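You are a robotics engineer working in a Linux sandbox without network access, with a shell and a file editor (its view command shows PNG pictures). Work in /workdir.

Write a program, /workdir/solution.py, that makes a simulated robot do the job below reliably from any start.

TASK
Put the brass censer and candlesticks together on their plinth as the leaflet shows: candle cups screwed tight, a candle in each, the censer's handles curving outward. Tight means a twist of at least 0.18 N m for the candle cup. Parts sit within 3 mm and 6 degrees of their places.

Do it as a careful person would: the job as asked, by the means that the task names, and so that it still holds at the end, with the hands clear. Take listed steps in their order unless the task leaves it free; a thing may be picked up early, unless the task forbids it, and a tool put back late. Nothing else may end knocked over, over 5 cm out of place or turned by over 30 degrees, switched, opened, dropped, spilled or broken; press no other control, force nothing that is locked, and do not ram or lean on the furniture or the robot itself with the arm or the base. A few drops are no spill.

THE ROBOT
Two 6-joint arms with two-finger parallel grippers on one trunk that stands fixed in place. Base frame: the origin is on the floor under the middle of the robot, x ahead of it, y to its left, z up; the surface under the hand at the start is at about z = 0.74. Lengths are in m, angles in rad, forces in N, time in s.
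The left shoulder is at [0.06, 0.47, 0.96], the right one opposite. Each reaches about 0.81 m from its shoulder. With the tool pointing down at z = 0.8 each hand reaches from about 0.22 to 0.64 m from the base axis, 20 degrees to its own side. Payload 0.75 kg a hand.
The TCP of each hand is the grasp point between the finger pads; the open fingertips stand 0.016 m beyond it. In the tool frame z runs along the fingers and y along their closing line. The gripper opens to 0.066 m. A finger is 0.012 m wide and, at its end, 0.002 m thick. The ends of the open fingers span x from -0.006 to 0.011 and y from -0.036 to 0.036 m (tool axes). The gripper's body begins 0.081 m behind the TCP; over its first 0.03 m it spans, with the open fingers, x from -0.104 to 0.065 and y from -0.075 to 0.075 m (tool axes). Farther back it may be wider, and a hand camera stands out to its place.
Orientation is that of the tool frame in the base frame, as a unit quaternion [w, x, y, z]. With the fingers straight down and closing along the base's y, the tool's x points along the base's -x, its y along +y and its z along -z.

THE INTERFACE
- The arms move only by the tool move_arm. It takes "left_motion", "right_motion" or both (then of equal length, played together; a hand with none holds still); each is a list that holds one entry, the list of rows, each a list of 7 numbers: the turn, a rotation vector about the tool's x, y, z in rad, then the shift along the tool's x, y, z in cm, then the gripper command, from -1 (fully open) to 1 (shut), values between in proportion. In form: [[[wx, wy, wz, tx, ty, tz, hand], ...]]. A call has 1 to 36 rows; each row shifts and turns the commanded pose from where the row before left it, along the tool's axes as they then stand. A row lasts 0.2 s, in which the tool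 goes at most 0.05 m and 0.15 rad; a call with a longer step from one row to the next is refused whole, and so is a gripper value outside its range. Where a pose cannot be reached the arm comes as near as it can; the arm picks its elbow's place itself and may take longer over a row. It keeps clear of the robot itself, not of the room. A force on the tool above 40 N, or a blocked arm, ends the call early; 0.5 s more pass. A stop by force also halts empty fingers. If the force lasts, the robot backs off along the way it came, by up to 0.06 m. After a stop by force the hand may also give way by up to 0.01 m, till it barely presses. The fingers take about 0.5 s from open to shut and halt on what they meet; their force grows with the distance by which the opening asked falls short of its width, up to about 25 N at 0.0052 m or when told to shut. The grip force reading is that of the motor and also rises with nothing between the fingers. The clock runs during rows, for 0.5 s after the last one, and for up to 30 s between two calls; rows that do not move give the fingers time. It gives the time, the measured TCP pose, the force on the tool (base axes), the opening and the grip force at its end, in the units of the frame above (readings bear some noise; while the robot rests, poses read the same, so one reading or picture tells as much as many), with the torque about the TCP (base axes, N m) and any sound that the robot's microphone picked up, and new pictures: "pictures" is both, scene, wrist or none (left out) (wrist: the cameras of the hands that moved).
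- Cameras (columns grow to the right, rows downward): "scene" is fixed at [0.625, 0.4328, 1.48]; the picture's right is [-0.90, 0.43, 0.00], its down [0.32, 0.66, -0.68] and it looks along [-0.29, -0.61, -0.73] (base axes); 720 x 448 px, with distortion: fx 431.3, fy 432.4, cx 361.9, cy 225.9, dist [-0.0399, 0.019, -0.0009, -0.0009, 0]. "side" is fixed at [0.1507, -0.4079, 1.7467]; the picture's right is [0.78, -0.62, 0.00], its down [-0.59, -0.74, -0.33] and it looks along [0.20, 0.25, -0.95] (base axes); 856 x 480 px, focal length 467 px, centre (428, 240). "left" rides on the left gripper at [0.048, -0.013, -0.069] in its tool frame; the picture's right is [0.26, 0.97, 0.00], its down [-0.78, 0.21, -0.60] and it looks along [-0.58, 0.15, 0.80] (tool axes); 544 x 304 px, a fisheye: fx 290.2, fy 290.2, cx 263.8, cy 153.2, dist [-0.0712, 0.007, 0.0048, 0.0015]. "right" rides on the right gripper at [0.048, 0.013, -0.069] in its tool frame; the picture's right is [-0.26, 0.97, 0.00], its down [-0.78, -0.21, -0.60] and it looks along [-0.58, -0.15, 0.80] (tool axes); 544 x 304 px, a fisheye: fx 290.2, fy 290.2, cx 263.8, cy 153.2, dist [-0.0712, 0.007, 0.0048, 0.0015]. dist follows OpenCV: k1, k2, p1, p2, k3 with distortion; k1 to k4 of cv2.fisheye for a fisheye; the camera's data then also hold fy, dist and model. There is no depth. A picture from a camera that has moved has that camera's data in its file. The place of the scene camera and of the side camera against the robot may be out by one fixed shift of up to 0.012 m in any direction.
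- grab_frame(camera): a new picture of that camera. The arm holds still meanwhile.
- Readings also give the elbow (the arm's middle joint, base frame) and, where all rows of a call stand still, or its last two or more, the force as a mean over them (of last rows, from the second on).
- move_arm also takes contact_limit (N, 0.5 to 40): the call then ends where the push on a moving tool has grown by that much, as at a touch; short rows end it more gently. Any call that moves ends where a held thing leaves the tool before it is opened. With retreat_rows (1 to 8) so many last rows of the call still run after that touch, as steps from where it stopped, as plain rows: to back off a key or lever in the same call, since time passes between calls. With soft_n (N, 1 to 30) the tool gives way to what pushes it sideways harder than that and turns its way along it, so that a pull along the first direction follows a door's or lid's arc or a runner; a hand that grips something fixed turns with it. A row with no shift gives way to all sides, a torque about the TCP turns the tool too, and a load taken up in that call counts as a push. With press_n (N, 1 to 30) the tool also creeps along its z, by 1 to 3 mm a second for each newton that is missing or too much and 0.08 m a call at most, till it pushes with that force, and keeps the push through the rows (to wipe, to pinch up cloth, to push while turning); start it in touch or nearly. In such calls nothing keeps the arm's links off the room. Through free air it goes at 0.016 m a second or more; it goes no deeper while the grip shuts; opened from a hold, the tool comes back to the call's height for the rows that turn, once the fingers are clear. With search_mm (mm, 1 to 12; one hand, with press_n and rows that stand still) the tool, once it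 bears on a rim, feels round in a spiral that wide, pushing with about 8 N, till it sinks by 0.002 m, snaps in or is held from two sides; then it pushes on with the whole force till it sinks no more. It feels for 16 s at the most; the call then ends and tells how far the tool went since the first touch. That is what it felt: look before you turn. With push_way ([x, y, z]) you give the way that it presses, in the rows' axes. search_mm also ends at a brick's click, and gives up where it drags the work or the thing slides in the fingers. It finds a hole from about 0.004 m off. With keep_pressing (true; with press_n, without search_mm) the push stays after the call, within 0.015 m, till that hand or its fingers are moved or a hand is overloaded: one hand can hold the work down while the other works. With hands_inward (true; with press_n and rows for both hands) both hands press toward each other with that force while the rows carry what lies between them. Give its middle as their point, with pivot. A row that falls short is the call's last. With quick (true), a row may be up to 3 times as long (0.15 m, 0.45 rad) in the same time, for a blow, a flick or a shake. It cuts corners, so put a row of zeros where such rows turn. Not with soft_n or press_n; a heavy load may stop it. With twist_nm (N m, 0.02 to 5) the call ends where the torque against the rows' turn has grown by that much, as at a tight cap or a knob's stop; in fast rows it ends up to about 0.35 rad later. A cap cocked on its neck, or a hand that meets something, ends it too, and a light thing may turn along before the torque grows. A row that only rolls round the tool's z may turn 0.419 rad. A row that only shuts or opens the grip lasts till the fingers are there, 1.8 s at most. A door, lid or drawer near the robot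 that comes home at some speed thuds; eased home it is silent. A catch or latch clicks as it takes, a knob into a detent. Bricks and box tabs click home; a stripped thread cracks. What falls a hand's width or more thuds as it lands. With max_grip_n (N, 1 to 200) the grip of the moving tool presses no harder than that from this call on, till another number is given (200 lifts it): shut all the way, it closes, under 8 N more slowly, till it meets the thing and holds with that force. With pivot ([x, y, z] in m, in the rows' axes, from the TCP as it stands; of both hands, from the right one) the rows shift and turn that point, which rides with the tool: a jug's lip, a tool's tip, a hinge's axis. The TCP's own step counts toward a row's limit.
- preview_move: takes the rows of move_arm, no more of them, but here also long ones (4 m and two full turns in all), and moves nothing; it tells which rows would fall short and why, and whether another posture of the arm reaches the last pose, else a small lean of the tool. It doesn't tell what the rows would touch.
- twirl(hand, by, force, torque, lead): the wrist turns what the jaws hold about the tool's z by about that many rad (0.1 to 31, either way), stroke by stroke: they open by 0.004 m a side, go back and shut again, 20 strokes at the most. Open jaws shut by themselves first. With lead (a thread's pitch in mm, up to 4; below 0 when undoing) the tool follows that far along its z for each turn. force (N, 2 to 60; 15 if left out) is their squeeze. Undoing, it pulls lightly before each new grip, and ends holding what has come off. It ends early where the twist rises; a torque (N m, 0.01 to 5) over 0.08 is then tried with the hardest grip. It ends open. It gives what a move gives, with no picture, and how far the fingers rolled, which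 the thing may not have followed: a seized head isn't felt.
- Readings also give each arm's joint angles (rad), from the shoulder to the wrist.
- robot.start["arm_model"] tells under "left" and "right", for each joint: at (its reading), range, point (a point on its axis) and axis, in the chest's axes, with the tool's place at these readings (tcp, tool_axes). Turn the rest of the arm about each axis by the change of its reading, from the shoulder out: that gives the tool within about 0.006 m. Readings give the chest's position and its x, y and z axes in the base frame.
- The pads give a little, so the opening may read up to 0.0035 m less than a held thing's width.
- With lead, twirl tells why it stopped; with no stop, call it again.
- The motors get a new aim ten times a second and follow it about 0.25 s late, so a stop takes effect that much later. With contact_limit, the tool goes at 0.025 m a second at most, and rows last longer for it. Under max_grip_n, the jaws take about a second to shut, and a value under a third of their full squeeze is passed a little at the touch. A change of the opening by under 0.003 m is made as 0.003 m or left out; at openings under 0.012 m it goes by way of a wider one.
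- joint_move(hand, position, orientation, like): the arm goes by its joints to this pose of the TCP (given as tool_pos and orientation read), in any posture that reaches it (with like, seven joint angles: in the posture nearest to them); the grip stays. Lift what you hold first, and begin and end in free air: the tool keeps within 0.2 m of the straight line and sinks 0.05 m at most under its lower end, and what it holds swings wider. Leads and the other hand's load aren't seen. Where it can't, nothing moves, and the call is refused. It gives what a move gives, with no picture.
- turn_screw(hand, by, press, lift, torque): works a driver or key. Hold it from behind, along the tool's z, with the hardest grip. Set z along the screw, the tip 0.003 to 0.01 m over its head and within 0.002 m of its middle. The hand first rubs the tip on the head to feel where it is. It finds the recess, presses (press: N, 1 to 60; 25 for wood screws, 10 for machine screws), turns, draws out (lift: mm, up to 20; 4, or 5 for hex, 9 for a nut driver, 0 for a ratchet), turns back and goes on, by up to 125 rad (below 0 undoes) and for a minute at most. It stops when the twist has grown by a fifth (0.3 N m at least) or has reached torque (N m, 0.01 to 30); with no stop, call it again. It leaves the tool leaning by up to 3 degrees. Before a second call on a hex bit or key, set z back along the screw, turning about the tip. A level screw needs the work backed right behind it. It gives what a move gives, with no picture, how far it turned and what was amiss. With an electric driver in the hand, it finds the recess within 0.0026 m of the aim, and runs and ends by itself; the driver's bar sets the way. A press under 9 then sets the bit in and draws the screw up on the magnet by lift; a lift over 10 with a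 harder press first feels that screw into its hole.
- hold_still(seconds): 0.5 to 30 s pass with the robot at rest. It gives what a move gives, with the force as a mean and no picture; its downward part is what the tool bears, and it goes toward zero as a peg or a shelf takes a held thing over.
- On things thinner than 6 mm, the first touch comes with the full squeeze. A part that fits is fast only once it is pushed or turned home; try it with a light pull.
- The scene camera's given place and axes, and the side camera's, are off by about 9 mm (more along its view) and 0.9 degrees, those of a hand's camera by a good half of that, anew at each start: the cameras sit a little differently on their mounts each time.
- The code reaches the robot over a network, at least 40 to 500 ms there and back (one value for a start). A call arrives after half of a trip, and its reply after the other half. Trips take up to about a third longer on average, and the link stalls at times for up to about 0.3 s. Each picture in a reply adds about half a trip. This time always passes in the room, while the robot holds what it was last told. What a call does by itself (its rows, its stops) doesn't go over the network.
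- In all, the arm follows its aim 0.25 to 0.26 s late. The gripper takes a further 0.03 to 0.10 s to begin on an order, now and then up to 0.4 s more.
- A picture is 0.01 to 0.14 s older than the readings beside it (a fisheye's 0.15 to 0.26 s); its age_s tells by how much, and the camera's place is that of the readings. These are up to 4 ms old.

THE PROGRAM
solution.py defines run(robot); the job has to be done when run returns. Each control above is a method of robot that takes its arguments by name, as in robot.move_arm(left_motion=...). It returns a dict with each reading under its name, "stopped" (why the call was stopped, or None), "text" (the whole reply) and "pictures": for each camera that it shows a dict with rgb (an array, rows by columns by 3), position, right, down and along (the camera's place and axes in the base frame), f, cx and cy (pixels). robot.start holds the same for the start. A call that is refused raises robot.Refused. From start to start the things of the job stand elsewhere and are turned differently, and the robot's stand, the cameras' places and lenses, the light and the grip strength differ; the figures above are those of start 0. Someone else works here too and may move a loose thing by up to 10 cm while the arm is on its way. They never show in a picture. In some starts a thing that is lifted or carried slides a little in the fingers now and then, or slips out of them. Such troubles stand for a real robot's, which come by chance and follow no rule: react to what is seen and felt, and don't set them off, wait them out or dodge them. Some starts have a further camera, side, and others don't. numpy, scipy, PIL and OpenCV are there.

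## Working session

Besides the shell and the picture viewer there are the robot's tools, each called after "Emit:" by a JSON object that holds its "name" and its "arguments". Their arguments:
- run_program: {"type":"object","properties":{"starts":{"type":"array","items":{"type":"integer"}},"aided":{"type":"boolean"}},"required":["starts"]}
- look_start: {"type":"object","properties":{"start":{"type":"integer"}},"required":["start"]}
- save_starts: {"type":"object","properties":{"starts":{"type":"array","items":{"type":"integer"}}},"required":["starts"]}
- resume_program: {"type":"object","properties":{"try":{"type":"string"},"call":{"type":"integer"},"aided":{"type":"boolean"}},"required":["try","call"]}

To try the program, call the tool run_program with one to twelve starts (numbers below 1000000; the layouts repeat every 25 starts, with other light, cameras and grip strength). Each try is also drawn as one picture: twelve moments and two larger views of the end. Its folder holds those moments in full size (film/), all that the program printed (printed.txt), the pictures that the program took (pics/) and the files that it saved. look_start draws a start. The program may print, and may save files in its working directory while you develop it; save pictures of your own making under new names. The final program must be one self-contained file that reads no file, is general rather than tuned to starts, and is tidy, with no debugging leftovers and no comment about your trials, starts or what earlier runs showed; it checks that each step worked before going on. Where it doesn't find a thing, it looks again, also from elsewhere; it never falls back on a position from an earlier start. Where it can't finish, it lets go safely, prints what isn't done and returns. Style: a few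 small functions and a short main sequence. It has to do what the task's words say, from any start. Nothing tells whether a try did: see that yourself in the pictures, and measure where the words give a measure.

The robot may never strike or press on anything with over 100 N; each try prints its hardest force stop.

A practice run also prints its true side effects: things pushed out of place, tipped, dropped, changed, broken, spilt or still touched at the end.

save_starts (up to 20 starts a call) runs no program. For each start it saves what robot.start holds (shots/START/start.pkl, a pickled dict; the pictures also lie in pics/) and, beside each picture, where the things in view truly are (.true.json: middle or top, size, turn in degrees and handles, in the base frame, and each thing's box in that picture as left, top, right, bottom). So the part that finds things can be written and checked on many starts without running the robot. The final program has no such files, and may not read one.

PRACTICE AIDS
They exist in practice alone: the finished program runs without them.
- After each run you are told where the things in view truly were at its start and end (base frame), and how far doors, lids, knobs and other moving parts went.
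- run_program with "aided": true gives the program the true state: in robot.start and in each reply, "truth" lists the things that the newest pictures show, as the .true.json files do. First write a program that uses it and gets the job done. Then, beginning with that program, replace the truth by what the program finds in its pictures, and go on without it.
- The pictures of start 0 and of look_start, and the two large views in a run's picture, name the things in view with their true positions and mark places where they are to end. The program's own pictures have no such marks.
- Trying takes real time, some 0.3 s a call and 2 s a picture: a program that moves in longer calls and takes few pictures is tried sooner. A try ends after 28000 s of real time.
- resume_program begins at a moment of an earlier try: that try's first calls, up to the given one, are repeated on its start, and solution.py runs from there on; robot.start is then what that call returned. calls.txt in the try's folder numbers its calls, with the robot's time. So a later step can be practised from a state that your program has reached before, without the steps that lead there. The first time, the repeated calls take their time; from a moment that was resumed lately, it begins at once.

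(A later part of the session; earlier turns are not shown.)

```bash
cd /workdir; cat build.py; cat src/a_geom.py src/b_shape.py src/c_parts.py
```

```text
"""python build.py [experiment.py | RUN:CALL]...: dev build; python build.py final: tidy build."""
import glob, re, sys
src = ''.join(open(f).read() for f in sorted(glob.glob('/workdir/src/[a-y]_*.py')))
if 'final' in sys.argv:
    src = ''.join(l for l in src.splitlines(True) if not l.lstrip().startswith('dbg(') and not l.rstrip().endswith('# dbg')).rstrip() + '\n'
else:
    src = src.replace('job, failures = Job(robot)', 'job, failures = resumed(robot)')
    src += '\nmain = run\n' + open('/workdir/src/z_harness.py').read()
    for arg in sys.argv[1:]:
        if ':' in arg: src += 'RESUME = (%r, %s)\n' % (sorted(glob.glob('/workdir/runs/%s*' % arg.split(':')[0]))[0].split('/')[-1], arg.split(':')[1])
        else: src += open(arg).read()
compile(src, 'solution.py', 'exec')
open('/workdir/solution.py', 'w').write(src); print(len(src.splitlines()), 'lines')
"""Puts the brass altar set together on its plinth, in the leaflet's order.

The hand cameras do the measuring: the edges of known shapes are fitted to each picture, and one
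filter keeps the parts' places together with the errors of the arms' readings.
"""
from dataclasses import dataclass
from itertools import product

import cv2
import numpy as np
from scipy.linalg import block_diag
from scipy.spatial import ConvexHull, KDTree
from scipy.spatial.transform import Rotation

MM = 0.001
DEG = np.pi / 180
UP = np.array([0.0, 0.0, 1.0])


# ---------------------------------------------------------------- poses

def frame(place=(0, 0, 0), turn=(0, 0, 0)):
    """A pose from a place and a rotation vector or matrix."""
    pose = np.eye(4)
    pose[:3, :3] = turn if np.ndim(turn) == 2 else cv2.Rodrigues(np.array(turn, float))[0]
    pose[:3, 3] = place
    return pose


def inverse(pose):
    return frame(-pose[:3, :3].T @ pose[:3, 3], pose[:3, :3].T)


def apply(pose, points):
    return np.asarray(points) @ pose[:3, :3].T + pose[:3, 3]


def rotvec(matrix):
    return Rotation.from_matrix(matrix).as_rotvec()


def nudged(pose, step):
    """The pose shifted and turned about its own origin, both in the outer axes."""
    return frame(pose[:3, 3] + step[:3], frame(turn=step[3:])[:3, :3] @ pose[:3, :3])


def raised(pose, height):
    return frame(UP * height) @ pose


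def turned(pose, period):
    """The pose turned about its z by each multiple of the period, or finely all round."""
    return [pose @ frame(turn=UP * turn) for turn in np.arange(0, 2 * np.pi - 0.1, period or 15 * DEG)]


def gap(goal, pose):
    """The step that nudges pose into goal."""
    return np.r_[goal[:3, 3] - pose[:3, 3], rotvec(goal[:3, :3] @ pose[:3, :3].T)]


def turn_onto(start, end):
    """The least rotation that brings one direction onto another."""
    return Rotation.align_vectors([end], [start])[0].as_matrix()


def heading(pose):
    return np.arctan2(pose[1, 0], pose[0, 0])


def lean(pose):
    return np.arccos(np.clip(pose[2, 2], -1, 1))


def wrap(angle, period=2 * np.pi):
    return (angle + period / 2) % period - period / 2


def length(vectors):
    return np.linalg.norm(vectors, axis=-1)


def unit(vectors):
    return vectors / np.maximum(length(vectors), 1e-12)[..., None]


# ---------------------------------------------------------------- shapes

class Solid:
    """A counter-clockwise outline (mm), spun about z or, given a depth range, drawn out along y."""
    CELL = 0.25 * MM

    def __init__(self, outline, depth=None, hollow=False):
        self.corners = np.array(outline, float) * MM
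        self.depth = None if depth is None else np.array(depth, float) * MM
        self.hollow = hollow
        self.sides = np.roll(self.corners, -1, 0) - self.corners
        self.normals = unit(self.sides)[:, ::-1] * [1, -1]
        self.origin = self.corners.min(0) - 2 * MM
        self.raster = None

    def holds(self, points, margin):
        """Which points lie inside by more than the margin."""
        if self.raster is None:
            cells = (self.corners - self.origin) / self.CELL
            image = np.zeros(np.int32(cells.max(0) + 9)[::-1], np.uint8)
            cv2.fillPoly(image, [np.int32(np.round(cells * 16))], 1, shift=4)
            if self.depth is None and self.corners[:, 0].min() == 0:
                image[:, :9] = image[:, 9:10]
            inner, outer = (cv2.distanceTransform(m, cv2.DIST_L2, 3) for m in (image, 1 - image))
            self.raster = np.where(image, inner - 1, -outer) * self.CELL
        x, y, z = np.moveaxis(points, -1, 0)
        across = np.hypot(x, y) if self.depth is None else x
        rows, cols = (np.clip((v - o) / self.CELL + 0.5, 0, n - 1).astype(int)
                      for v, o, n in zip((z, across), self.origin[::-1], self.raster.shape))
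        inside = self.raster[rows, cols] > margin
        if self.depth is not None:
            inside &= (y > self.depth[0] + margin) & (y < self.depth[1] - margin)
        return inside

    def edges(self, pitch):
        """Rows of (point, tangent, the two faces' normals) along all edges."""
        def spread(size):
            count = max(1, int(size / pitch + 0.3))
            return (np.arange(count)[:, None] + 0.5) / count

        def lift(pair, y=0.0):
            return np.array([pair[0], y, pair[1]])

        rows, along_y = [], np.array([0.0, 1.0, 0.0])
        for i, corner in enumerate(self.corners):
            before, after = self.normals[i - 1], self.normals[i]
            if self.depth is not None:
                near, far = self.depth
                rows.append((lift(corner, near) + spread(far - near) * along_y * (far - near),
                             along_y, lift(before), lift(after)))
                for y, sign in ((near, -1), (far, 1)):
                    rows.append((lift(corner, y) + spread(length(self.sides[i])) * lift(self.sides[i]),
                                 unit(lift(self.sides[i])), sign * along_y, lift(after)))
            elif corner[0] > 0:
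                angle = 2 * np.pi * spread(max(2 * np.pi * corner[0], 12 * pitch))
                out = np.hstack([np.cos(angle), np.sin(angle), 0 * angle])
                rows.append((out * corner[0] + UP * corner[1], np.cross(UP, out),
                             out * before[0] + UP * before[1], out * after[0] + UP * after[1]))
        edges = np.concatenate([np.stack(np.broadcast_arrays(*row), 1) for row in rows])
        edges[:, 2:] *= -1 if self.hollow else 1
        return edges

    def bands(self, pitch):
        """Rows of (radius, height, the normal's radial and upward part) over a spun solid's outside."""
        rows = [np.zeros((0, 4))]
        for corner, side, normal in zip(self.corners, self.sides, self.normals):
            if self.depth is None and normal[0] > 0.05:
                count = max(1, int(length(side) / pitch + 0.3))
                places = corner + (np.arange(count)[:, None] + 0.5) / count * side
                rows.append(np.c_[places, np.tile(normal, (count, 1))])
        return np.concatenate(rows)


def block(x, y, z, hollow=False):
    """A box from its ranges (mm); a single number stands for a range about zero."""
    x, y = ((-v, v) if np.isscalar(v) else v for v in (x, y))
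    return Solid([(x[0], z[0]), (x[1], z[0]), (x[1], z[1]), (x[0], z[1])], y, hollow)


class Shape:
    """A union of solids with pockets, which can tell what edges it shows to an eye.

    A polished face does not show where it is seen at a grazing angle, since it then mirrors what lies behind.
    """

    def __init__(self, *solids, pitch=1.5, polished=True):
        self.solids, self.pitch, self.grazing = solids, pitch * MM, 0.11 * polished
        self.all_edges = np.concatenate([s.edges(self.pitch) for s in solids])
        self.bands = np.concatenate([s.bands(self.pitch) for s in solids])
        self.low, self.high = self.all_edges[:, 0].min(0), self.all_edges[:, 0].max(0)
        self.size, self.middle = length(self.high - self.low), (self.low + self.high) / 2
        self.dots = np.unique(np.round(self.all_edges[:, 0] / (4 * MM)), axis=0, return_index=True)[1]
        self.dots, self.real = self.all_edges[self.dots, 0], None

    def holds(self, points, margin=0.25 * MM):
        inside = np.zeros(points.shape[:-1], bool)
        for solid in self.solids:
            inside = inside & ~solid.holds(points, -margin) if solid.hollow else inside | solid.holds(points, margin)
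        return inside

    def edges(self):
        """The solids' edges without those that lie flat on, or inside, the whole."""
        if self.real is None:
            point, _, first, second = np.moveaxis(self.all_edges, 1, 0)
            ring = np.linspace(0, 2 * np.pi, 24, endpoint=False)[:, None, None] + 0.13
            around = np.cos(ring) * first + np.sin(ring) * np.cross(self.all_edges[:, 1], first)
            filled = self.holds(point + 1.2 * MM * around, 0).mean(0)
            sharp = (first * second).sum(1) < 0.5
            self.real = (filled > 0) & (filled < 0.9) & ~(sharp & (abs(filled - 0.5) < 0.09))
        return self.all_edges[self.real]

    def outline(self, eye):
        """Points, tangents, outward directions, and which of them are contours and which are creases."""
        point, tangent, first, second = np.moveaxis(self.edges(), 1, 0)
        facing = [(n * unit(eye - point)).sum(1) > self.grazing for n in (first, second)]
        contour = facing[0] != facing[1]
        crease = facing[0] & facing[1] & ((first * second).sum(1) < (0.7 if len(self.bands) else 0.98))
        parts = [(point, tangent, first + second, contour, crease)]
        radius, height, outward, upward = self.bands.T
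        cosine = (radius - upward * (eye[2] - height) / outward) / max(np.hypot(*eye[:2]), 1e-6)
        for sign in (-1, 1):
            angle = np.arctan2(eye[1], eye[0]) + sign * np.arccos(np.clip(cosine, -1, 1))
            out = np.c_[np.cos(angle), np.sin(angle), 0 * angle]
            parts.append((out * radius[:, None] + np.outer(height, UP), np.outer(outward, UP) - out * upward[:, None],
                          out * outward[:, None] + np.outer(upward, UP), abs(cosine) < 1, np.zeros(len(out), bool)))
        return [np.concatenate(column) for column in zip(*parts)]

    def hides(self, eye, points, margin=0.25 * MM):
        """Which points this shape hides from the eye; all in the shape's own frame."""
        rays = eye - points
        with np.errstate(divide='ignore', invalid='ignore'):
            ends = (np.array([self.low, self.high])[:, None] - points) / rays
        enter, leave = np.maximum(ends.min(0).max(1), 0), np.minimum(ends.max(0).min(1), 1)
        hit = enter < leave
        if hit.any():
            steps = enter[hit, None] + (leave - enter)[hit, None] * np.linspace(0.1, 1, 40) ** 1.6
            hit[hit] = self.holds(points[hit, None] + steps[..., None] * rays[hit, None], margin).any(1)
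        return hit


# ---------------------------------------------------------------- the parts (mm, z up from the underside)

def spun(*profile, bore=0):
    """A turned solid from its (radius, height) profile, going up the outside."""
    return Solid([(bore, profile[0][1]), *profile, (bore, profile[-1][1])])


@dataclass(eq=False)
class Kind:
    name: str
    shape: Shape
    period: float = 0       # the least turn that leaves it the same; 0 for a round thing
    matter: str = 'brass'
    grip: tuple = (0, 0)    # the x and z at which the fingers take it
    width: float = 0        # its width there
    flats: tuple = ()       # unless it is round, the ways to take it: bearing (degrees), x, z and a drawback
    bearer: object = None   # the kind on which it goes
    seat: tuple = (0, 0)    # its x and z there
    entry: float = 0        # how far above its seat it first meets its bearer
    thread: float = 0       # how far it is screwed down from its seat

    @property
    def pinch(self):
        return np.array([self.grip[0], 0, self.grip[1]]) * MM


PLINTH = Kind('plinth', Shape(
    block(155.4, 52, (4.8, 26)), block((-156.3, -119.2), 55.9, (0, 10)), block((119.2, 156.3), 55.9, (0, 10)),
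    block(29.8, 22.6, (20, 26), hollow=True),
    block((-137.8, -86.9), 25.6, (20, 26), hollow=True), block((86.9, 137.8), 25.6, (20, 26), hollow=True),
    pitch=4, polished=False), np.pi, 'rosewood')
PEDESTAL = Kind('pedestal', Shape(
    block(28.9, 21.9, (0, 13.2)), spun((18.5, 13.2), (19.7, 17.1), (12.7, 22), (12.9, 27.2), (17.5, 33.7)),
    block(7.7, 4.6, (33.7, 46.3)), pitch=2), np.pi,
    grip=(0, 43), width=15, flats=((90, 0, 43, 0), (270, 0, 43, 0)), bearer=PLINTH, seat=(0, 20), entry=6)
BOWL = Kind('bowl', Shape(
    spun((16.4, 0), (17.9, 3.3), (29.6, 15.6), (30, 23.2), (30, 32.6), (24.8, 41.8), (27.2, 50), (21.5, 50),
         (19.3, 18.3)),
    block((-47, -25), 8.9, (18.1, 35.6)), block((25, 47), 8.9, (18.1, 35.6)),
    block((-43.6, -34.9), 5.2, (20.5, 35.6), hollow=True), block((34.9, 43.6), 5.2, (20.5, 35.6), hollow=True),
    pitch=2), np.pi, grip=(0, 49), width=54, bearer=PEDESTAL, seat=(0, 34), entry=12)
HANDLE = Kind('handle', Shape(block(4.2, 4.8, (0, 13.7)), Solid(
    [(-4, 13.7), (4, 13.7), (4, 27.7), (8.6, 39.3), (18.2, 47.2), (20.1, 54.3), (15.4, 57.7), (3.6, 49.9),
     (-3.1, 33.7)], (-5.7, 5.7))), 2 * np.pi,
    grip=(3.5, 40), width=11.5, flats=((0, 3.5, 40, 0), (180, 3.5, 40, 3), (90, 0, 25, 4), (270, 0, 25, 4)),
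    bearer=BOWL, seat=(39.2, 20.5), entry=15)
LID = Kind('lid', Shape(
    spun((18.4, 0), (18.1, 6), (26.1, 6), (26.4, 15.3), (21.9, 22.4), (9.3, 28.2), (9.3, 30.6), (2.4, 30.6),
         (2.4, 42.2)), pitch=2), grip=(0, 39.5), width=4.6, bearer=BOWL, seat=(0, 44), entry=6)
FINIAL = Kind('finial', Shape(
    spun((8.7, 0), (8.5, 2.3), (7.4, 6.7), (8.5, 8.3), (11.2, 14.4), (7.5, 23.1), (0.3, 32.2))),
    grip=(0, 15), width=21, bearer=LID, seat=(0, 31), entry=11)
FOOT = Kind('candlestick foot', Shape(
    block(24.8, 24.8, (0, 14.2)), spun((21.3, 14.2), (21.7, 17.6), (16.6, 20.8), (17.1, 25.9), (3, 25.9), (3, 103.9)),
    pitch=2), np.pi / 2, grip=(0, 85), width=6, bearer=PLINTH, seat=(112.3, 20), entry=6)
STEM = Kind('stem', Shape(
    spun((8, 0), (11.4, 2.4), (8.7, 5.3), (13.8, 14.3), (13.8, 19.4), (13.2, 24.7), (5.6, 43.3), (8.4, 47.3),
         (10.9, 51.1), (8, 53), (9.5, 55.9), bore=3.7)),
    grip=(0, 19), width=27.8, bearer=FOOT, seat=(0, 27), entry=77)
PAN = Kind('drip pan', Shape(
    spun((10, 0), (28.7, 2.4), (29.1, 12), (27, 12), (25, 6.5), (13.3, 6.4), (11.1, 9.9), bore=3.7),
    pitch=2.5), grip=(0, 11), width=57, bearer=FOOT, seat=(0, 83), entry=21)
CUP = Kind('candle cup', Shape(
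    spun((8, 0), (10.5, 2), (8.2, 4.6), (12.1, 10.2), (13.1, 25.1), (14.3, 28.6), (9.2, 28.6), (8.3, 14.9))),
    grip=(0, 18), width=25.5, bearer=FOOT, seat=(0, 98), entry=6.5, thread=4.6)
CANDLE = Kind('candle', Shape(spun((8, 0), (7.9, 53.4), (3, 60)), pitch=2, polished=False), matter='wax',
              grip=(0, 42), width=16, bearer=CUP, seat=(0, 14.9), entry=14)
HANDLE_RACK = Kind('handle rack', Shape(block(14, 50.2, (0, 17.6)), pitch=3, polished=False), np.pi, 'wood')
CANDLE_RACK = Kind('candle rack', Shape(block(15.1, 50.1, (0, 14.2)), pitch=3, polished=False), np.pi, 'wood')

TABLE, TRAY = 0.740, 0.744
CENSER_PARTS = (PEDESTAL, BOWL, LID, FINIAL, HANDLE_RACK)
CANDLESTICK_PARTS = (FOOT, STEM, PAN, CUP, CANDLE_RACK)
ORDER = (PEDESTAL, BOWL, HANDLE, LID, FINIAL, FOOT, STEM, PAN, CUP, CANDLE)
PAIRS = (HANDLE, FOOT, STEM, PAN, CUP, CANDLE)
PEGGED = (FINIAL, STEM, PAN, CUP)
RACKED = {HANDLE_RACK: HANDLE, CANDLE_RACK: CANDLE}
RACK_HOLES = [frame(np.array([0, y, 2.5]) * MM) for y in (-30, 30)]
```

```bash
cd /workdir; cat src/d_view.py src/e_fit.py src/f_world.py
```

```text
# ---------------------------------------------------------------- pictures

def ramp(value, zero, one):
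    return np.clip((value - zero) / (one - zero), 0, 1)


def matter_maps(colour):
    """For each material, how much each pixel looks like it."""
    red, green, blue = np.moveaxis(colour + 4, -1, 0)
    warm, yellow = np.log(red / green), np.log(green / blue)
    brass = np.maximum(ramp(yellow, 0.55, 0.75), ramp(green, 238, 252))
    wood = ramp(yellow, 0.12, 0.25) * ramp(warm, 0.55, 0.4)
    table = np.percentile(green[wood > 0.9], 70) if (wood > 0.9).any() else 1
    return dict(brass=cv2.morphologyEx(brass, cv2.MORPH_CLOSE, np.ones((3, 3))),
                wax=ramp(warm, 0.5, 1.15) * ramp(yellow, 0.7, 0.5),
                wood=wood * ramp(yellow, 0.75, 0.6),
                rosewood=np.maximum(1 - wood, ramp(green / np.float32(table), 0.6, 0.4)),
                cloth=ramp(warm, 0.2, 0.35) * ramp(yellow, 0.28, 0.2))


class View:
    """A picture with its lens, its colour gradients and the camera's pose as far as it is known."""

    def __init__(self, picture, pose):
        self.lens, self.pose, self.fingers = picture, pose, None
        self.colour = cv2.GaussianBlur(picture['rgb'].astype(np.float32), (0, 0), 0.7)
        self.slopes = [cv2.Scharr(self.colour, -1, *order, scale=1 / 32) for order in ((1, 0), (0, 1))]
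        self.matter = matter_maps(self.colour)
        self.size = np.array(self.colour.shape[1::-1])

    @property
    def eye(self):
        return self.pose[:3, 3]

    def project(self, points):
        """The pixels at which points show."""
        lens = self.lens
        points = (points - self.eye) @ self.pose[:3, :3]
        off_axis = np.maximum(length(points[..., :2]), 1e-9)
        angle = np.arctan2(off_axis, points[..., 2])
        bent = angle * np.polyval([*lens['dist'][::-1], 1], np.minimum(angle, 1.3) ** 2)
        return points[..., :2] * (bent / off_axis)[..., None] * [lens['f'], lens['fy']] + [lens['cx'], lens['cy']]

    def sample(self, image, pixels):
        pixels = pixels.astype(np.float32)
        return cv2.remap(image, pixels, None, cv2.INTER_LINEAR, borderMode=cv2.BORDER_REPLICATE)

    def shows(self, points):
        pixels = self.project(points)
        return ((pixels > 4) & (pixels < self.size - 5)).all(-1)

    def contrast(self, pixels, normals):
        """How strongly the colour changes along the normals."""
        across, down = (self.sample(slope, pixels) for slope in self.slopes)
        return length(across * normals[..., :1] + down * normals[..., 1:])

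    def steps(self, pixels, normals, reach):
        """Edges on the normal through each pixel: offsets, and strengths from 0 to 1."""
        offsets = np.arange(-reach - 1, reach + 1.01, 0.5)
        line = pixels[:, None] + offsets[:, None] * normals[:, None]
        aside = normals[:, None, ::-1] * [1, -1]
        profile = sum(self.contrast(line + shift * aside, normals[:, None]) for shift in (-1.2, 0, 1.2)) / 3
        before, middle, after = profile[:, :-2], profile[:, 1:-1], profile[:, 2:]
        peak = (middle > before) & (middle >= after)
        shift = 0.25 * (before - after) / np.minimum(before - 2 * middle + after, -1e-6)
        strength = np.maximum(middle - 2.5, 0)
        strength = peak * strength / (strength + 8)
        best = np.argsort(-strength, 1)[:, :6]
        return [np.take_along_axis(a, best, 1) for a in (offsets[1:-1] + np.clip(shift, -0.5, 0.5), strength)]


# ---------------------------------------------------------------- fitting a shape to a picture

def spread_of(shift, turn):
    """A pose's covariance from its deviations in mm and degrees, one for all three axes or one each."""
    return np.diag(np.r_[np.full(3, MM) * shift, np.full(3, DEG) * turn] ** 2)


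def lever(points):
    """How points, given from a centre, move with a nudge about that centre."""
    turning = np.swapaxes(np.cross(np.eye(3), points[..., None, :]), -1, -2)
    return np.concatenate([np.broadcast_to(np.eye(3), turning.shape), turning], -1)


def hidden(eye, points, things):
    """Which points the things hide from the eye."""
    result = np.zeros(len(points), bool)
    for thing in things:
        if not result.all():
            result[~result] = thing.hides(eye, points[~result])
    return result


class Trace:
    """The edges that a thing should show in a view, and how their pixels move when it is nudged."""

    def __init__(self, view, kind, pose, others, most=240):
        self.view, self.kind, shape = view, kind, kind.shape
        eye = apply(inverse(pose), view.eye)
        point, tangent, outward, contour, crease = shape.outline(eye)
        keep = np.flatnonzero((contour | crease) & view.shows(apply(pose, point)))
        stride = 1 + len(keep) // (2 * most)
        keep = keep[::stride]
        keep = keep[~shape.hides(eye, point[keep])]
        keep = keep[~hidden(view.eye, apply(pose, point[keep]), others)]
        beyond = point[keep] + 1.5 * MM * unit(outward[keep])
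        beyond += 0.1 * unit(beyond - eye)
        alike = [other for other in others if other.kind and other.kind.matter == kind.matter]
        self.rim = contour[keep] & ~shape.hides(eye, beyond) & ~hidden(view.eye, apply(pose, beyond), alike)
        self.weight = np.where(contour[keep], 1, 0.5)
        points = apply(pose, point[keep])
        self.pixels = view.project(points)
        slopes = np.stack([view.project(points + 1e-5 * axis) - self.pixels for axis in np.eye(3)], -1) / 1e-5
        along, out = (np.einsum('nij,nj->ni', slopes, v[keep] @ pose[:3, :3].T) for v in (tangent, outward))
        self.normals = unit(along)[:, ::-1] * [1, -1]
        self.normals *= np.where((self.normals * out).sum(1) < 0, -1, 1)[:, None]
        self.motion = slopes @ lever(points - pose[:3, 3])
        self.across = np.einsum('ni,nij->nj', self.normals, self.motion)
        self.extent = (length(along) * shape.pitch * stride)[self.rim].sum()

    def border(self, pixels, normals, margin):
        """How much the thing's material lies inside the pixels and not outside."""
        inside, outside = (self.view.sample(self.view.matter[self.kind.matter], pixels + side * margin * normals)
                           for side in (-1, 1))
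        return inside * (1 - outside)

    def rate(self, nudges, margin):
        """How well the rim lies on the picture after each nudge."""
        some = np.flatnonzero(self.rim)[::1 + self.rim.sum() // 70]
        pixels = self.pixels[some] + np.einsum('nij,kj->kni', self.motion[some], nudges)
        contrast = self.view.contrast(pixels, self.normals[some])
        return (self.border(pixels, self.normals[some], margin) + 0.5 * contrast / (contrast + 10)).mean(1)

    def doubt(self, spread):
        """How far the edges may be off, in pixels."""
        return np.sqrt(((self.across @ spread) * self.across).sum(1).mean())

    def seek(self, spread, count=700):
        """The best of many nudges within the spread, drawn ever closer round the best so far."""
        values, vectors = np.linalg.eigh(spread)
        root, best, scale = vectors * np.sqrt(np.maximum(values, 0)), np.zeros(6), 1.3
        draws, doubt = np.random.default_rng(0), self.doubt(spread)
        while scale * doubt > 1:
            tries = np.vstack([best, best + scale * draws.normal(size=(count, 6))])
            margin = np.clip(0.5 * scale * doubt, 2, max(2, self.extent / 40))
            best = tries[np.argmax(self.rate(tries @ root.T, margin) - 0.004 * (tries ** 2).sum(1))]
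            scale /= 2.2
        return root @ best

    def settle(self, spread, offset, blurs):
        """Draws the edges onto the picture's; offset is how far the pose is already from the expected one.

        Gives the further nudge, what the picture tells about it (matrix and vector) and the share of the
        edges that were met. A seventh unknown takes up a rim that shows a little too wide or too narrow.
        """
        found, strength = self.view.steps(self.pixels, self.normals, max(3, round(2.5 * blurs[0])))
        pixels = self.pixels[:, None] + found[..., None] * self.normals[:, None]
        border = self.border(pixels, self.normals[:, None], 2)
        strength = strength * np.where(self.rim[:, None], 0.25 + 0.75 * border, 0.6)
        design, nudge = np.c_[self.across, self.rim], np.zeros(7)
        for blur in blurs:
            pull = strength * np.exp(-0.5 * ((found - (design @ nudge)[:, None]) / blur) ** 2)
            met = pull.sum(1) / (pull.sum(1) + 0.1)
            weighted = design.T * met * self.weight / max(1, len(met) / 80) / (0.5 * blur) ** 2
            matrix = weighted @ design + np.diag([0] * 6 + [1 / 0.4 ** 2])
            vector = weighted @ ((pull * found).sum(1) / (pull.sum(1) + 1e-9))
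            link = matrix[:6, 6] / matrix[6, 6]
            info, told = matrix[:6, :6] - np.outer(link, matrix[6, :6]), vector[:6] - link * vector[6]
            told = told + info @ offset
            nudge[:6] = spread @ np.linalg.solve(np.eye(6) + info @ spread, told) - offset
            nudge[6] = (vector[6] - matrix[6, :6] @ nudge[:6]) / matrix[6, 6]
        return nudge[:6], info, told, np.average(met, weights=self.weight * (1 + self.rim))


@dataclass
class Fit:
    pose: np.ndarray
    info: np.ndarray
    told: np.ndarray
    met: float          # the share of the edges that were met
    border: float       # the share of the rim at which the material ends
    extent: float       # the rim's length in pixels
    score: float

    @property
    def good(self):
        return bool(self.met > 0.55 and self.border > 0.2)

    def evidence(self, spread):
        """The picture's log-likelihood if the expected pose has this spread."""
        mixed = np.eye(6) + self.info @ spread
        return (self.told @ spread @ np.linalg.solve(mixed, self.told) - np.linalg.slogdet(mixed)[1]) / 2


def refine(view, kind, expected, spread, others, pose):
    """Settles a thing's edges from a pose on; None where too little of it shows."""
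    for blurs in ((2.5, 2.5, 2, 2, 1.5, 1.5), (1.5, 1.2, 1.2, 1, 1, 1)):
        trace = Trace(view, kind, pose, others)
        if trace.rim.sum() < 10:
            return None
        nudge, info, told, met = trace.settle(spread, gap(pose, expected), blurs)
        pose = nudged(pose, nudge)
    border = trace.border((trace.pixels + trace.motion @ nudge)[None], trace.normals, 2.5)[0, trace.rim].mean()
    off = gap(pose, expected)
    return Fit(pose, info, told, met, border, trace.extent,
               met + 0.3 * border - 0.002 * off @ np.linalg.solve(spread, off))


def fit(view, kind, expected, spread, others):
    """Fits a thing near its expected pose; None where too little of it would show."""
    trace = Trace(view, kind, expected, others)
    if trace.rim.sum() < 10 or trace.extent < max(40, 10 * trace.doubt(spread)):
        return None
    starts = [expected] + ([nudged(expected, trace.seek(spread))] if trace.doubt(spread) > 1.5 else [])
    fits = [found for start in starts if (found := refine(view, kind, expected, spread, others, start))]
    return max(fits, key=lambda found: found.score, default=None)


# ---------------------------------------------------------------- what is known of the things' places

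def carried(arm_to_point, axes=np.eye(3)):
    """How a point moves and turns with a nudge, given in those axes, of the thing that carries it."""
    return np.vstack([lever(arm_to_point), np.eye(6)[3:]]) @ block_diag(axes, axes)


class Body:
    """A thing with its pose on its parent: another thing, a hand or, with none, the table."""

    def __init__(self, kind):
        self.kind, self.parent, self.local = kind, None, np.eye(4)
        self.seen = None        # in the newest picture: True, False, or None if it was out of sight
        self.sightings, self.misses = 0, 0
        self.origin = None      # its parent and pose before it was last picked up

    @property
    def pose(self):
        return self.local if self.parent is None else self.parent.pose @ self.local

    @property
    def place(self):
        return self.pose[:3, 3]

    @property
    def root(self):
        return self.parent.root if isinstance(self.parent, Body) else self

    def rests_on(self, other):
        return self.parent is other or isinstance(self.parent, Body) and self.parent.rests_on(other)

    def motion(self, point):
        return carried(point - self.place, np.eye(3) if self.parent is None else self.parent.pose[:3, :3])

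    def correct(self, step):
        self.local = nudged(self.local, step)

    @property
    def dots(self):
        return apply(self.pose, self.kind.shape.dots)

    def hides(self, eye, points):
        inward = inverse(self.pose)
        return self.kind.shape.hides(apply(inward, eye), apply(inward, points))


class World:
    """A Kalman filter over the poses of all things and the errors of both arms."""

    def __init__(self):
        self.cov, self.slots, self.bodies = np.zeros((0, 0)), {}, []
        self.back = 0.5         # the farthest x of any thing
        self.pegs = []          # points on the pegs that hold parts on the trays
        self.balks = []         # poses in which a hand failed to take a part
        self.lost = {}          # for each kind, where one was when it went missing

    def reset(self, node, spread):
        """Forgets what was known of a thing or an arm, but for this spread."""
        if node not in self.slots:
            self.slots[node] = slice(len(self.cov), len(self.cov) + len(spread))
            self.cov = block_diag(self.cov, spread)
        self.fade(self.slots[node], 0, spread)

    def fade(self, slot, kept, spread):
        self.cov[slot] *= kept
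        self.cov[:, slot] *= kept
        self.cov[slot, slot] += spread

    def loosen(self, body, spread):
        self.fade(self.slots[body], 1, spread)

    def put(self, body, parent, pose, spread):
        """Notes that a body is now on that parent."""
        body.parent, body.local = parent, pose if parent is None else inverse(parent.pose) @ pose
        self.reset(body, spread)
        if body not in self.bodies:
            self.bodies.append(body)
        return body

    def forget(self, body):
        if body.sightings > 1:
            self.lost[body.kind] = body.place
        self.bodies = [b for b in self.bodies if b is not body and not b.rests_on(body)]

    def of_kind(self, kind):
        return [body for body in self.bodies if body.kind is kind]

    def in_sight(self, body):
        """Whether the newest picture showed the body or, unless it showed it missing, something joined to it."""
        return body.seen or body.misses < 2 and any(b.seen for b in self.bodies if b.root is body.root)

    def motion(self, node, point):
        """How a point that rides on the node moves with each of the unknowns."""
        rows = np.zeros((6, len(self.cov)))
        while node is not None:
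            rows[:, self.slots[node]] = node.motion(point)
            node = node.parent
        return rows

    def expect(self, arm, view, body):
        """How a body's pose before the camera moves with the unknowns, its spread, and what may hide the body."""
        view.pose = arm.camera
        link = self.motion(body, body.place) - self.motion(arm, body.place)
        ray = body.place - view.eye
        noise = spread_of(0.1 + 0.7 * length(ray), 0.02 / body.kind.shape.size)
        noise[:3, :3] += np.outer(ray, ray) * 0.004 ** 2
        others = [arm.pads() if body.parent is arm else arm.fingers()] + [b for b in self.bodies if b is not body]
        return link, link @ self.cov @ link.T + noise, others

    def allow(self, arm, view, body, shift):
        """Loosens a body by the spread shift if the view shows that it has moved."""
        _, tight, others = self.expect(arm, view, body)
        wide = tight + body.motion(body.place) @ shift @ body.motion(body.place).T
        found = fit(view, body.kind, body.pose, wide, others)
        if found and found.good and found.evidence(wide) - found.evidence(tight) > 15:
            unmoved = fit(view, body.kind, body.pose, tight, others)
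            dbg('MOVED' if not unmoved or found.met > unmoved.met + 0.09 else 'stays', body.kind.name, gap(found.pose, body.pose) * U, round(found.evidence(wide) - found.evidence(tight)), round(found.met * 100), unmoved and round(unmoved.met * 100))
            if not unmoved or found.met > unmoved.met + 0.09:
                self.loosen(body, shift)

    def measure(self, arm, view, body):
        """Fits one body to the view and learns from it."""
        link, spread, others = self.expect(arm, view, body)
        found = fit(view, body.kind, body.pose, spread, others)
        body.found = found  # dbg
        body.seen = found and found.good
        body.misses = 0 if body.seen else body.misses + (found is not None)
        if body.seen:
            gain = self.cov @ link.T @ np.linalg.inv(np.eye(6) + found.info @ spread)
            step = gain @ found.told
            self.cov = self.cov - gain @ found.info @ link @ self.cov
            self.cov = (self.cov + self.cov.T) / 2
            for node, slot in self.slots.items():
                node.correct(step[slot])
            view.pose = arm.camera
            body.sightings += 1
        return body.seen

    def study(self, arm, view):
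        """Fits all bodies to the view: first what is in the hand, then the large and the well known."""
        def order(body):
            size = body.kind.shape.size / length(body.place - view.eye)
            doubt = np.sqrt(np.trace(self.cov[self.slots[body], self.slots[body]][:3, :3]))
            return body.parent is not arm, -size / (doubt + 3 * MM)

        for body in sorted(self.bodies, key=order):
            body.seen = None
            if length(body.place - view.eye) < 0.4 + body.kind.shape.size / 2:
                self.measure(arm, view, body)
```

```bash
cd /workdir; cat src/g_arm.py src/h_travel.py
```

```text
# ---------------------------------------------------------------- the arms

JOINTS = [0, 1, 3, 4, 5, 6]
WIDEST = 0.066
PAD = np.array([2.5, 0, 8]) * MM    # where the fingers hold best, in the hand's frame
FINGER_HULLS = [ConvexHull(np.array(corners) * MM).equations for corners in (
    [(9, 0, 16), (-1, 0, 16), (-23, 0, -45), (16, 0, -45), (14, 21, -19), (-14, 21, -19)],
    [(14, 19, -17), (16, 31, -21), (17, 36, -32), (21, 33, -55), (-21, 36, -30), (-26, 0, -55), (16, 0, -55),
     (-26, 55, -60)])]


class Trouble(Exception):
    """A step did not work out."""


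def within_hull(eye, points, planes, margin):
    """Which lines from the eye to the points pass through a convex hull."""
    start, end = (p @ planes[:, :3].T + planes[:, 3] - margin for p in (eye, points))
    crossing = start / np.where(start == end, 1e-12, start - end)
    enter, leave = np.where(start > 0, crossing, 0).max(1), np.where(end > 0, crossing, 1).min(1)
    return (enter < leave) & ~((start > 0) & (end > 0)).any(1)


@dataclass
class Fingers:
    pose: np.ndarray
    width: float
    margin: float
    kind = None

    def hides(self, eye, points):
        inward, result = inverse(self.pose), np.zeros(len(points), bool)
        for side in (-1, 1):
            start, ends = (apply(inward, p) * [1, side, 1] - [0, self.width / 2, 0] for p in (eye, points))
            for planes in FINGER_HULLS:
                result |= within_hull(start, ends, planes, self.margin)
        return result


class Linkage:
    """An arm's geometry, with the errors by which its hand lies elsewhere than it is read.

    The errors: joint offsets, sag, play, the hand's mount, the shoulder's mount, and a rest that holds
    only near the present posture.
    """
    parent = None
    REST = spread_of(1.0, 0.25)
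    SPREAD = block_diag(np.diag(np.r_[[0.03] * 6, 0.05, 0.05, 0.3, 0.3, [0.003] * 6] ** 2),
                        spread_of(1.5, 0.5), spread_of(3, 0.3), REST)

    def __init__(self, start, side):
        model = start['arm_model'][side]
        chest = frame(start['chest position'], np.array(start['chest axes']).T)
        self.zero = np.array(model['at'])[JOINTS]
        self.axes = unit(np.array(model['axis'])[JOINTS] @ chest[:3, :3].T)
        self.points = apply(chest, np.array(model['point'])[JOINTS])
        self.tool = chest @ frame(model['tcp'], Rotation.from_matrix(np.array(model['tool_axes']).T).as_matrix())
        self.low, self.high = (np.array(model['range'])[JOINTS] + [0.08, -0.08]).T
        self.low[2], self.low[4] = 0.48, 0.3        # short of the stretched elbow and the straight wrist
        self.shoulder = self.points[1]
        self.errors = np.zeros(len(self.SPREAD))
        self.joints, self.slack, self.misread = self.zero, np.zeros(6), np.eye(4)

    def chain(self, joints):
        """The tool's pose by the plain geometry, and the joints' axes and places."""
        pose, axes, points = np.eye(4), [], []
        for axis, point, angle in zip(self.axes, self.points, joints - self.zero):
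            axes.append(pose[:3, :3] @ axis)
            points.append(apply(pose, point))
            turn = frame(turn=axis * angle)
            turn[:3, 3] = point - turn[:3, :3] @ point
            pose = pose @ turn
        return pose @ self.tool, np.array(axes), np.array(points)

    def burdens(self, joints):
        """Numbers in proportion to the torque that the arm's weight puts on each joint."""
        pose, axes, points = self.chain(joints)
        masses = np.array([[0.8, 0.4, 1]] * 2 + [[0, 0.4, 1]] + [[0, 0, 1]] * 3)
        places = np.array([points[2], points[4], apply(pose, -0.1 * UP)])
        return (axes * np.cross(UP, masses @ places - masses.sum(1)[:, None] * points)).sum(1)

    def bending(self, joints):
        """How the true joint angles depend on the first errors."""
        return np.c_[np.eye(6), np.diag(self.burdens(joints))[:, 1:5], np.diag(self.slack)]

    def hand_at(self, joints):
        """The hand's true pose at these joint readings, and how it moves with each joint."""
        bend, mount, base, rest = np.split(self.errors, [16, 22, 28])
        pose, axes, points = self.chain(joints + self.bending(joints) @ bend)
        slopes = np.vstack([np.cross(axes, pose[:3, 3] - points).T, axes.T])
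        stand = frame(self.shoulder + base[:3], base[3:]) @ frame(-self.shoulder)
        return nudged(stand @ pose @ self.misread @ frame(mount[:3], mount[3:]), rest), slopes

    def correct(self, step):
        self.errors = self.errors + step
        self.pose, slopes = self.hand_at(self.joints)
        self.effects = np.c_[slopes @ self.bending(self.joints), carried(np.zeros(3), self.pose[:3, :3]),
                             carried(self.pose[:3, 3] - self.shoulder), np.eye(6)]

    def motion(self, point):
        return carried(point - self.pose[:3, 3]) @ self.effects

    def posture_toward(self, goal):
        """An ordinary posture, with the arm and the hand turned the way of the goal."""
        bearings = [np.arctan2(*(place - self.shoulder)[1::-1]) for place in (goal[:3, 3], self.points[4])]
        joints = np.array([self.zero[0] + self.axes[0, 2] * (bearings[0] - bearings[1]), 0.5, 1.2, 0, 1.4, 0])
        pose, axes, _ = self.chain(joints)
        joints[5] = wrap(np.sign(axes[5, 2]) * (heading(goal) - heading(pose)))
        return joints

    def solve(self, goal, joints=None, stiff=0.3):
        """The joints that bring the hand nearest to a pose, and by how much they miss it.

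        stiff is the length by which a turn's error counts against a shift's.
        """
        joints = np.clip(self.posture_toward(goal) if joints is None else joints, self.low, self.high)
        weights = np.repeat([1, stiff], 3)
        for _ in range(25):
            pose, slopes = self.hand_at(joints)
            miss, slopes = gap(goal, pose) * weights, slopes * weights[:, None]
            for _ in range(2):
                step = np.linalg.solve(slopes.T @ slopes + 1e-5 * np.eye(6), slopes.T @ miss)
                stuck = (joints <= self.low) & (step < 0) | (joints >= self.high) & (step > 0)
                slopes = slopes * ~stuck
            joints = np.clip(joints + step / max(1, abs(step).max() / 0.4), self.low, self.high)
            if abs(step).max() < 1e-4:
                break
        return joints, length(miss)


class Arm(Linkage):
    """Moves an arm by its joints, taking up the band in which each of them sticks."""

    def __init__(self, robot, world, side):
        super().__init__(robot.start, side)
        self.robot, self.world, self.side = robot, world, side
        world.reset(self, self.SPREAD)
        self.note(robot.start)
        picture = robot.start['pictures'][side]
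        axes = Rotation.from_matrix(np.array([picture[k] for k in ('right', 'down', 'along')]).T).as_matrix()
        self.mount = inverse(self.read) @ frame(picture['position'], axes)
        self.bias, self.opening, self.tuned = np.zeros(6), WIDEST, False
        self.lose_aim()

    @property
    def camera(self):
        return self.pose @ self.mount

    @property
    def place(self):
        return self.pose[:3, 3]

    @property
    def load(self):
        return next((body for body in self.world.bodies if body.parent is self), None)

    def holds(self, kind):
        return -min(5, kind.width / 2) < self.width / MM - kind.width < 3.5

    def fingers(self, margin=1.2 * MM):
        return Fingers(self.pose, self.width, margin)

    def pads(self):
        """The fingers as they hide what they hold, whose edges show right up to them."""
        return Fingers(self.pose, max(self.width, self.load.kind.width * MM) + 1.2 * MM, 0)

    def play(self, spread):
        """The spread of the load's pose in the hand, from that of its slide and swivel between the pads."""
        swing = carried(self.load.local[:3, 3] - PAD)
        return swing @ spread @ swing.T

    def note(self, reply):
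        """Takes in the readings of a reply."""
        joints = np.array(reply[self.side + '_joint angles'])[JOINTS]
        kept, end = np.exp(-length(joints - self.joints) / 0.6), self.world.slots[self].stop
        self.world.fade(slice(end - 6, end), kept, (1 - kept ** 2) * self.REST)
        self.errors[-6:] *= kept
        w, *xyz = reply[self.side + '_orientation']
        self.read = frame(reply[self.side + '_tool_pos'], Rotation.from_quat([*xyz, w]).as_matrix())
        self.joints, self.misread = joints, inverse(self.chain(joints)[0]) @ self.read
        self.width, self.reply = reply[self.side + '_gripper_width'], reply
        self.correct(0)
        return reply

    def lose_aim(self):
        """After a stop the robot goes on from about where the hand is."""
        self.aim, self.command, self.slack, self.anchored = self.joints, self.read, np.zeros(6), False

    def anchor(self):
        """Sets the robot's commanded pose to the known aim."""
        command = self.chain(self.aim)[0]
        *xyz, w = Rotation.from_matrix(command[:3, :3]).as_quat()
        try:
            self.note(self.robot.joint_move(hand=self.side, position=command[:3, 3].tolist(), orientation=[w, *xyz],
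                                            like=np.insert(self.aim, 2, 0).tolist()))
        except self.robot.Refused as refusal:
            dbg('ANCHOR REFUSED', refusal)
            self.send([command])
        else:
            self.command, self.anchored = command, True
            self.feel_load()

    def feel_load(self):
        dropped = self.load
        if dropped and not self.holds(dropped.kind):
            dbg('DROP', dropped.kind.name, dropped.place * 1000)
            self.world.forget(dropped)
            raise Trouble(f'the {dropped.kind.name} has left the fingers')

    def send(self, commands, **options):
        """Plays commanded poses; tells whether they ran to their end without meeting the twist asked for."""
        rows = []
        for command in commands:
            whole = gap(command, self.command)
            count = int(max(length(whole[:3]) / 0.047, length(whole[3:]) / 0.14)) + 1
            for _ in range(count):
                shift, turn = whole.reshape(2, 3) / count @ self.command[:3, :3]
                rows.append([*turn, *100 * shift, 1 - 2 * self.opening / WIDEST])
                self.command = nudged(self.command, whole / count)
        for first in range(0, len(rows), 36):
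            motion = {self.side + '_motion': [np.array(rows[first:first + 36]).tolist()]}
            stopped = self.note(self.robot.move_arm(**motion, **options))['stopped']
            if stopped:
                self.lose_aim()
            self.feel_load()
            if stopped and 'torque' not in stopped:
                raise Trouble(f'the {self.side} arm was {stopped}')
            if stopped:
                return False
        return True

    def paced(self, path, speed):
        """Points along a path of joint angles, one for each row, easing in and out."""
        poses = [self.chain(joints)[0] for joints in path]
        steps = np.array([gap(b, a) for a, b in zip(poses, poses[1:])])
        rows = np.max([abs(np.diff(path, axis=0))[:, :3].max(1) / 0.07, length(steps[:, :3]) / 0.025,
                       length(steps[:, 3:]) / 0.09], 0) / speed
        rows = np.r_[0, np.cumsum(rows + 1e-9)]
        share = np.linspace(0, 1, int(rows[-1]) + 3)[1:]
        return np.array([np.interp(share ** 2 * (3 - 2 * share) * rows[-1], rows, angles) for angles in path.T]).T

    def lag(self, joints, slack):
        """How far the joints trail their aims under weight and friction, going the ways of slack (-1, 0 or 1)."""
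        burdens = self.burdens(joints)
        sag = [0, -5, -6, 0, -2, 0] - burdens * [0, 27, 0, 60, 20, 0]
        friction = [2.7, 8, 7, 3, 3.5, 3] + abs(burdens) * [0, 14, 0, 15, 15, 0]
        return (sag + slack * friction) / 1000 + self.bias

    def follow(self, path, speed=1.0, free=True, **options):
        """Goes along a path of joint angles; after a move in free air it learns from what is left over."""
        if not self.anchored:
            self.relax()
        aims, reached, start = [], self.joints, self.joints
        for joints in self.paced(np.array([self.joints, *path]), speed):
            moving = abs(joints - reached) > 0.0008
            slack = np.where(moving, np.sign(joints - reached), self.slack)
            if not aims and (slack != self.slack).any():
                aims.append(np.where(slack != self.slack, reached + self.lag(reached, slack), self.aim))
            self.slack, reached = slack, np.where(moving, joints, reached)
            self.aim = np.where(moving, joints + self.lag(joints, slack), self.aim)
            aims.append(self.aim)
        ended = self.send([self.chain(aim)[0] for aim in aims + aims[-1:]], **options)
        if abs(reached - self.joints).max() > 0.06:
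            dbg('ASTRAY', (reached - self.joints) * 1000) if ended else 0
            self.anchored = False
        if free and self.anchored:
            went = (self.joints - start) * self.slack > 0.008
            self.bias += 0.3 * np.clip(reached - self.joints, -0.01, 0.01) * went
        return ended

    def dip(self, depth):
        """Lowers the hand by the shoulder alone, since every other joint jerks it aside."""
        self.follow([self.joints + np.eye(6)[1] * depth / -self.hand_at(self.joints)[1][2, 1]], 0.2, free=False)

    def feel_round(self):
        """Presses the load down and seeks in a small spiral till it sinks."""
        motion = {self.side + '_motion': [[[0] * 6 + [1]] * 2]}
        self.note(self.robot.move_arm(**motion, press_n=4, search_mm=2.5, push_way=(-self.read[2, :3]).tolist()))
        dbg('SEARCH', self.load.kind.name, [v for k, v in self.reply.items() if 'first touch' in k])
        self.lose_aim()
        self.feel_load()

    def relax(self):
        """Stops pressing."""
        self.slack = np.zeros(6)
        self.aim = self.joints + self.lag(self.joints, self.slack)
        self.send([self.chain(self.aim)[0]]) if self.anchored else self.anchor()

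    def line_to(self, goal):
        """The joint path of a straight line."""
        whole, path = gap(goal, self.pose), [self.joints]
        for share in np.linspace(0, 1, 2 + int(length(whole[:3]) / 0.015 + length(whole[3:]) / 0.2))[1:]:
            path.append(self.solve(nudged(self.pose, share * whole), path[-1])[0])
        return path[1:]

    def glide(self, goal, speed=0.5, **options):
        self.follow(self.line_to(goal), speed, **options)

    def set_opening(self, opening):
        self.opening = np.clip(opening, 0, WIDEST)
        self.send([self.command] * 4)

    def picture(self):
        self.send([self.command], pictures='wrist')
        return self.reply['pictures'][self.side]

    def look(self, watched=None):
        """Takes a picture and learns from it; what is held may have slid, and what is watched may have been moved."""
        view = View(self.picture(), self.camera)
        if self.load:
            self.world.allow(self, view, self.load, self.play(spread_of((2.5, 0.2, 4), (0.3, 5, 0.3))))
        if watched:
            self.world.allow(self, view, watched.root, spread_of((6, 6, 0.3), (0.1, 0.1, 5)))
        self.world.study(self, view)
        view.fingers = self.fingers()
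        return view


def finger_edges(width):
    """Points on the fingertips' outline in the hand's frame, with the direction in which each finger ends."""
    near, far, inner, outer = np.array([(9.14, 0.14, 16), (-1.14, 0, 16), (-10.2, 2.4, -10), (14.7, 15.5, -15)]) * MM
    rows = []
    for start, end, shares, outward in ((near, far, np.linspace(0.2, 0.8, 8), (0, -1, 0)),
                                        (far, inner, np.linspace(0.1, 1, 16), (0, -1, 0)),
                                        (near, outer, np.linspace(0.1, 0.75, 16), (1, 0, 1))):
        points = start + shares[:, None] * (end - start) + [0, width / 2, 0]
        rows += [np.stack(np.broadcast_arrays(points, unit(end - start), outward), 1) * [1, side, 1]
                 for side in (-1, 1)]
    return np.moveaxis(np.concatenate(rows), 1, 0)


def fit_mount(mount, width, pictures):
    """The camera's true pose on the hand, by the dark fingertips in the brightest of several pictures."""
    view = View(dict(pictures[0], rgb=np.max([picture['rgb'] for picture in pictures], 0)), mount)
    points, tangents, outward = finger_edges(width)
    pixels = view.project(points)
    normals = unit(view.project(points + 1e-4 * tangents) - pixels)[:, ::-1] * [1, -1]
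    normals *= np.sign(((view.project(points + 1e-4 * outward) - pixels) * normals).sum(1))[:, None]

    def rate(shifts):
        moved = view.project(points[::3] - shifts[:, None])
        inside, outside = (view.sample(view.colour, moved + side * normals[::3]).sum(-1) for side in (-2, 2))
        return np.clip(np.log((outside + 10) / (inside + 10)), -0.5, 0.8).mean(1)

    grid = np.stack(np.meshgrid(*[np.arange(-15, 15.1, 1) * MM] * 3), -1).reshape(-1, 3)
    nudge, spread = np.r_[grid[rate(grid).argmax()], 0, 0, 0], spread_of(5, 0.35)
    for blur in (3, 2, 2, 1.5, 1, 1, 1):
        pixels = []
        for change in np.vstack([np.zeros(6), 1e-6 * np.eye(6)]):
            view.pose = nudged(mount, nudge + change)
            pixels.append(view.project(points))
        design = ((np.array(pixels[1:]) - pixels[0]) * normals).sum(-1) / 1e-6
        found, strength = view.steps(pixels[0], normals, 6)
        pull = strength * np.exp(-0.5 * (found / blur) ** 2)
        weighted = design / (pull.sum(1) + 0.1) * 4
        nudge = nudge + np.linalg.solve(weighted * pull.sum(1) @ design.T + np.linalg.inv(spread),
                                        weighted @ (pull * found).sum(1) - np.linalg.solve(spread, nudge))
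    return nudged(mount, nudge), (pull.sum(1) > 0.1).mean()


# ---------------------------------------------------------------- keeping clear

def downward(place, bearing, pitch=0.0):
    """A hand pose whose camera looks toward the bearing, with the fingers swung out that way by the pitch."""
    return frame(place, UP * bearing) @ frame(turn=(0, np.pi - pitch, 0))


def hand_boxes(opening):
    """Boxes that hold the camera, the gripper's body, the wrist and the fingers, as pairs of corners in the hand's frame."""
    fingers = np.array([[(-5, 0, 8), (11, 6, 16)], [(-8, 0, -2), (12, 11, 8)], [(-13, 0, -16), (15, 19, -2)],
                        [(-21, 0, -32), (17, 35, -16)], [(-27, 0, -81), (21, 42, -32)]]) * MM + [0, opening / 2, 0]
    rest = np.array([[(25, -35, -100), (68, 35, -55)], [(-45, -75, -160), (45, 75, -81)],
                     [(-104, -28, -160), (0, 28, -81)], [(-45, -45, -250), (45, 45, -160)]]) * MM
    return np.concatenate([rest, fingers, np.sort(fingers * [1, -1, 1], axis=1)])


class Room:
    """What the hand has to keep clear of: the things, the table, the trunk, and the leaflet that leans back."""

    def __init__(self, world, skip=None):
        standing = [body for body in world.bodies if body is not skip and not isinstance(body.parent, Arm)]
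        self.dots = np.concatenate([np.reshape(world.pegs, (-1, 3))] + [body.dots for body in standing])
        self.back = world.back = max(world.back, self.dots[:, 0].max(initial=0))

    def clearance(self, pose, boxes):
        """The least distance from these boxes of the hand to anything; only the fingers may come near the table."""
        near = apply(inverse(pose), self.dots[length(self.dots[:, :2] - apply(pose, -0.1 * UP)[:2]) < 0.2])[:, None]
        things = length(np.maximum(np.maximum(boxes[:, 0] - near, near - boxes[:, 1]), 0)).min(initial=1)
        picks = np.indices((2, 2, 2)).reshape(3, -1).T
        x, _, z = np.moveaxis(apply(pose, boxes[:, picks, range(3)]), -1, 0)
        leaflet = (self.back + 0.05 + 0.55 * (z - TABLE) - x).min()
        return min(things, leaflet, x.min() - 0.12, z.min() - TABLE + 10 * MM, z[:4].min() - TABLE - 10 * MM)


def travel(arm, joints):
    """Goes to a posture: straight up, across above all things, and straight down."""
    room, goal, boxes = Room(arm.world), arm.hand_at(joints)[0], hand_boxes(arm.opening)
    if arm.load:
        dots = apply(arm.load.local, arm.load.kind.shape.dots)
        boxes = np.concatenate([boxes, [[dots.min(0), dots.max(0)]]])
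    for height in max(arm.place[2], goal[2, 3]) + np.arange(0, 0.2, 0.015):
        first, last = (arm.solve(raised(pose, height - pose[2, 3]), seed, 0.1)[0]
                       for pose, seed in ((arm.pose, arm.joints), (goal, joints)))
        if min(room.clearance(arm.hand_at(q)[0], boxes) for q in np.linspace(first, last, 16)) > 0.022:
            break
    dbg('travel height %.3f' % height)
    for stop, speed in ((first, 0.7), (last, 1), (joints, 0.7)):
        if abs(stop - arm.joints).max() > 0.02 or stop is joints:
            arm.follow([stop], speed)
        if arm.anchored and stop is last:
            arm.anchor()


def look_at(arm, x, y, bearing, height=0.23, level=TABLE, slant=0.45):
    """Brings the open hand to a height over a place, or higher to keep clear, to look at it toward the bearing."""
    room, arm.opening = Room(arm.world), WIDEST
    for height in height + np.arange(0, 0.15, 0.015):
        between_fingers = [slant * (height + 0.07) - 0.048, arm.mount[1, 3] * min(height, 0.12) / 0.069, 0]
        joints = arm.solve(downward((x, y, level + height), bearing) @ frame(between_fingers), stiff=0.1)[0]
        if room.clearance(arm.hand_at(joints)[0], hand_boxes(WIDEST)) > 0.022:
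            break
    travel(arm, joints)


def bearing_of(arm, place):
    return np.arctan2(*(place - arm.shoulder)[1::-1])
```

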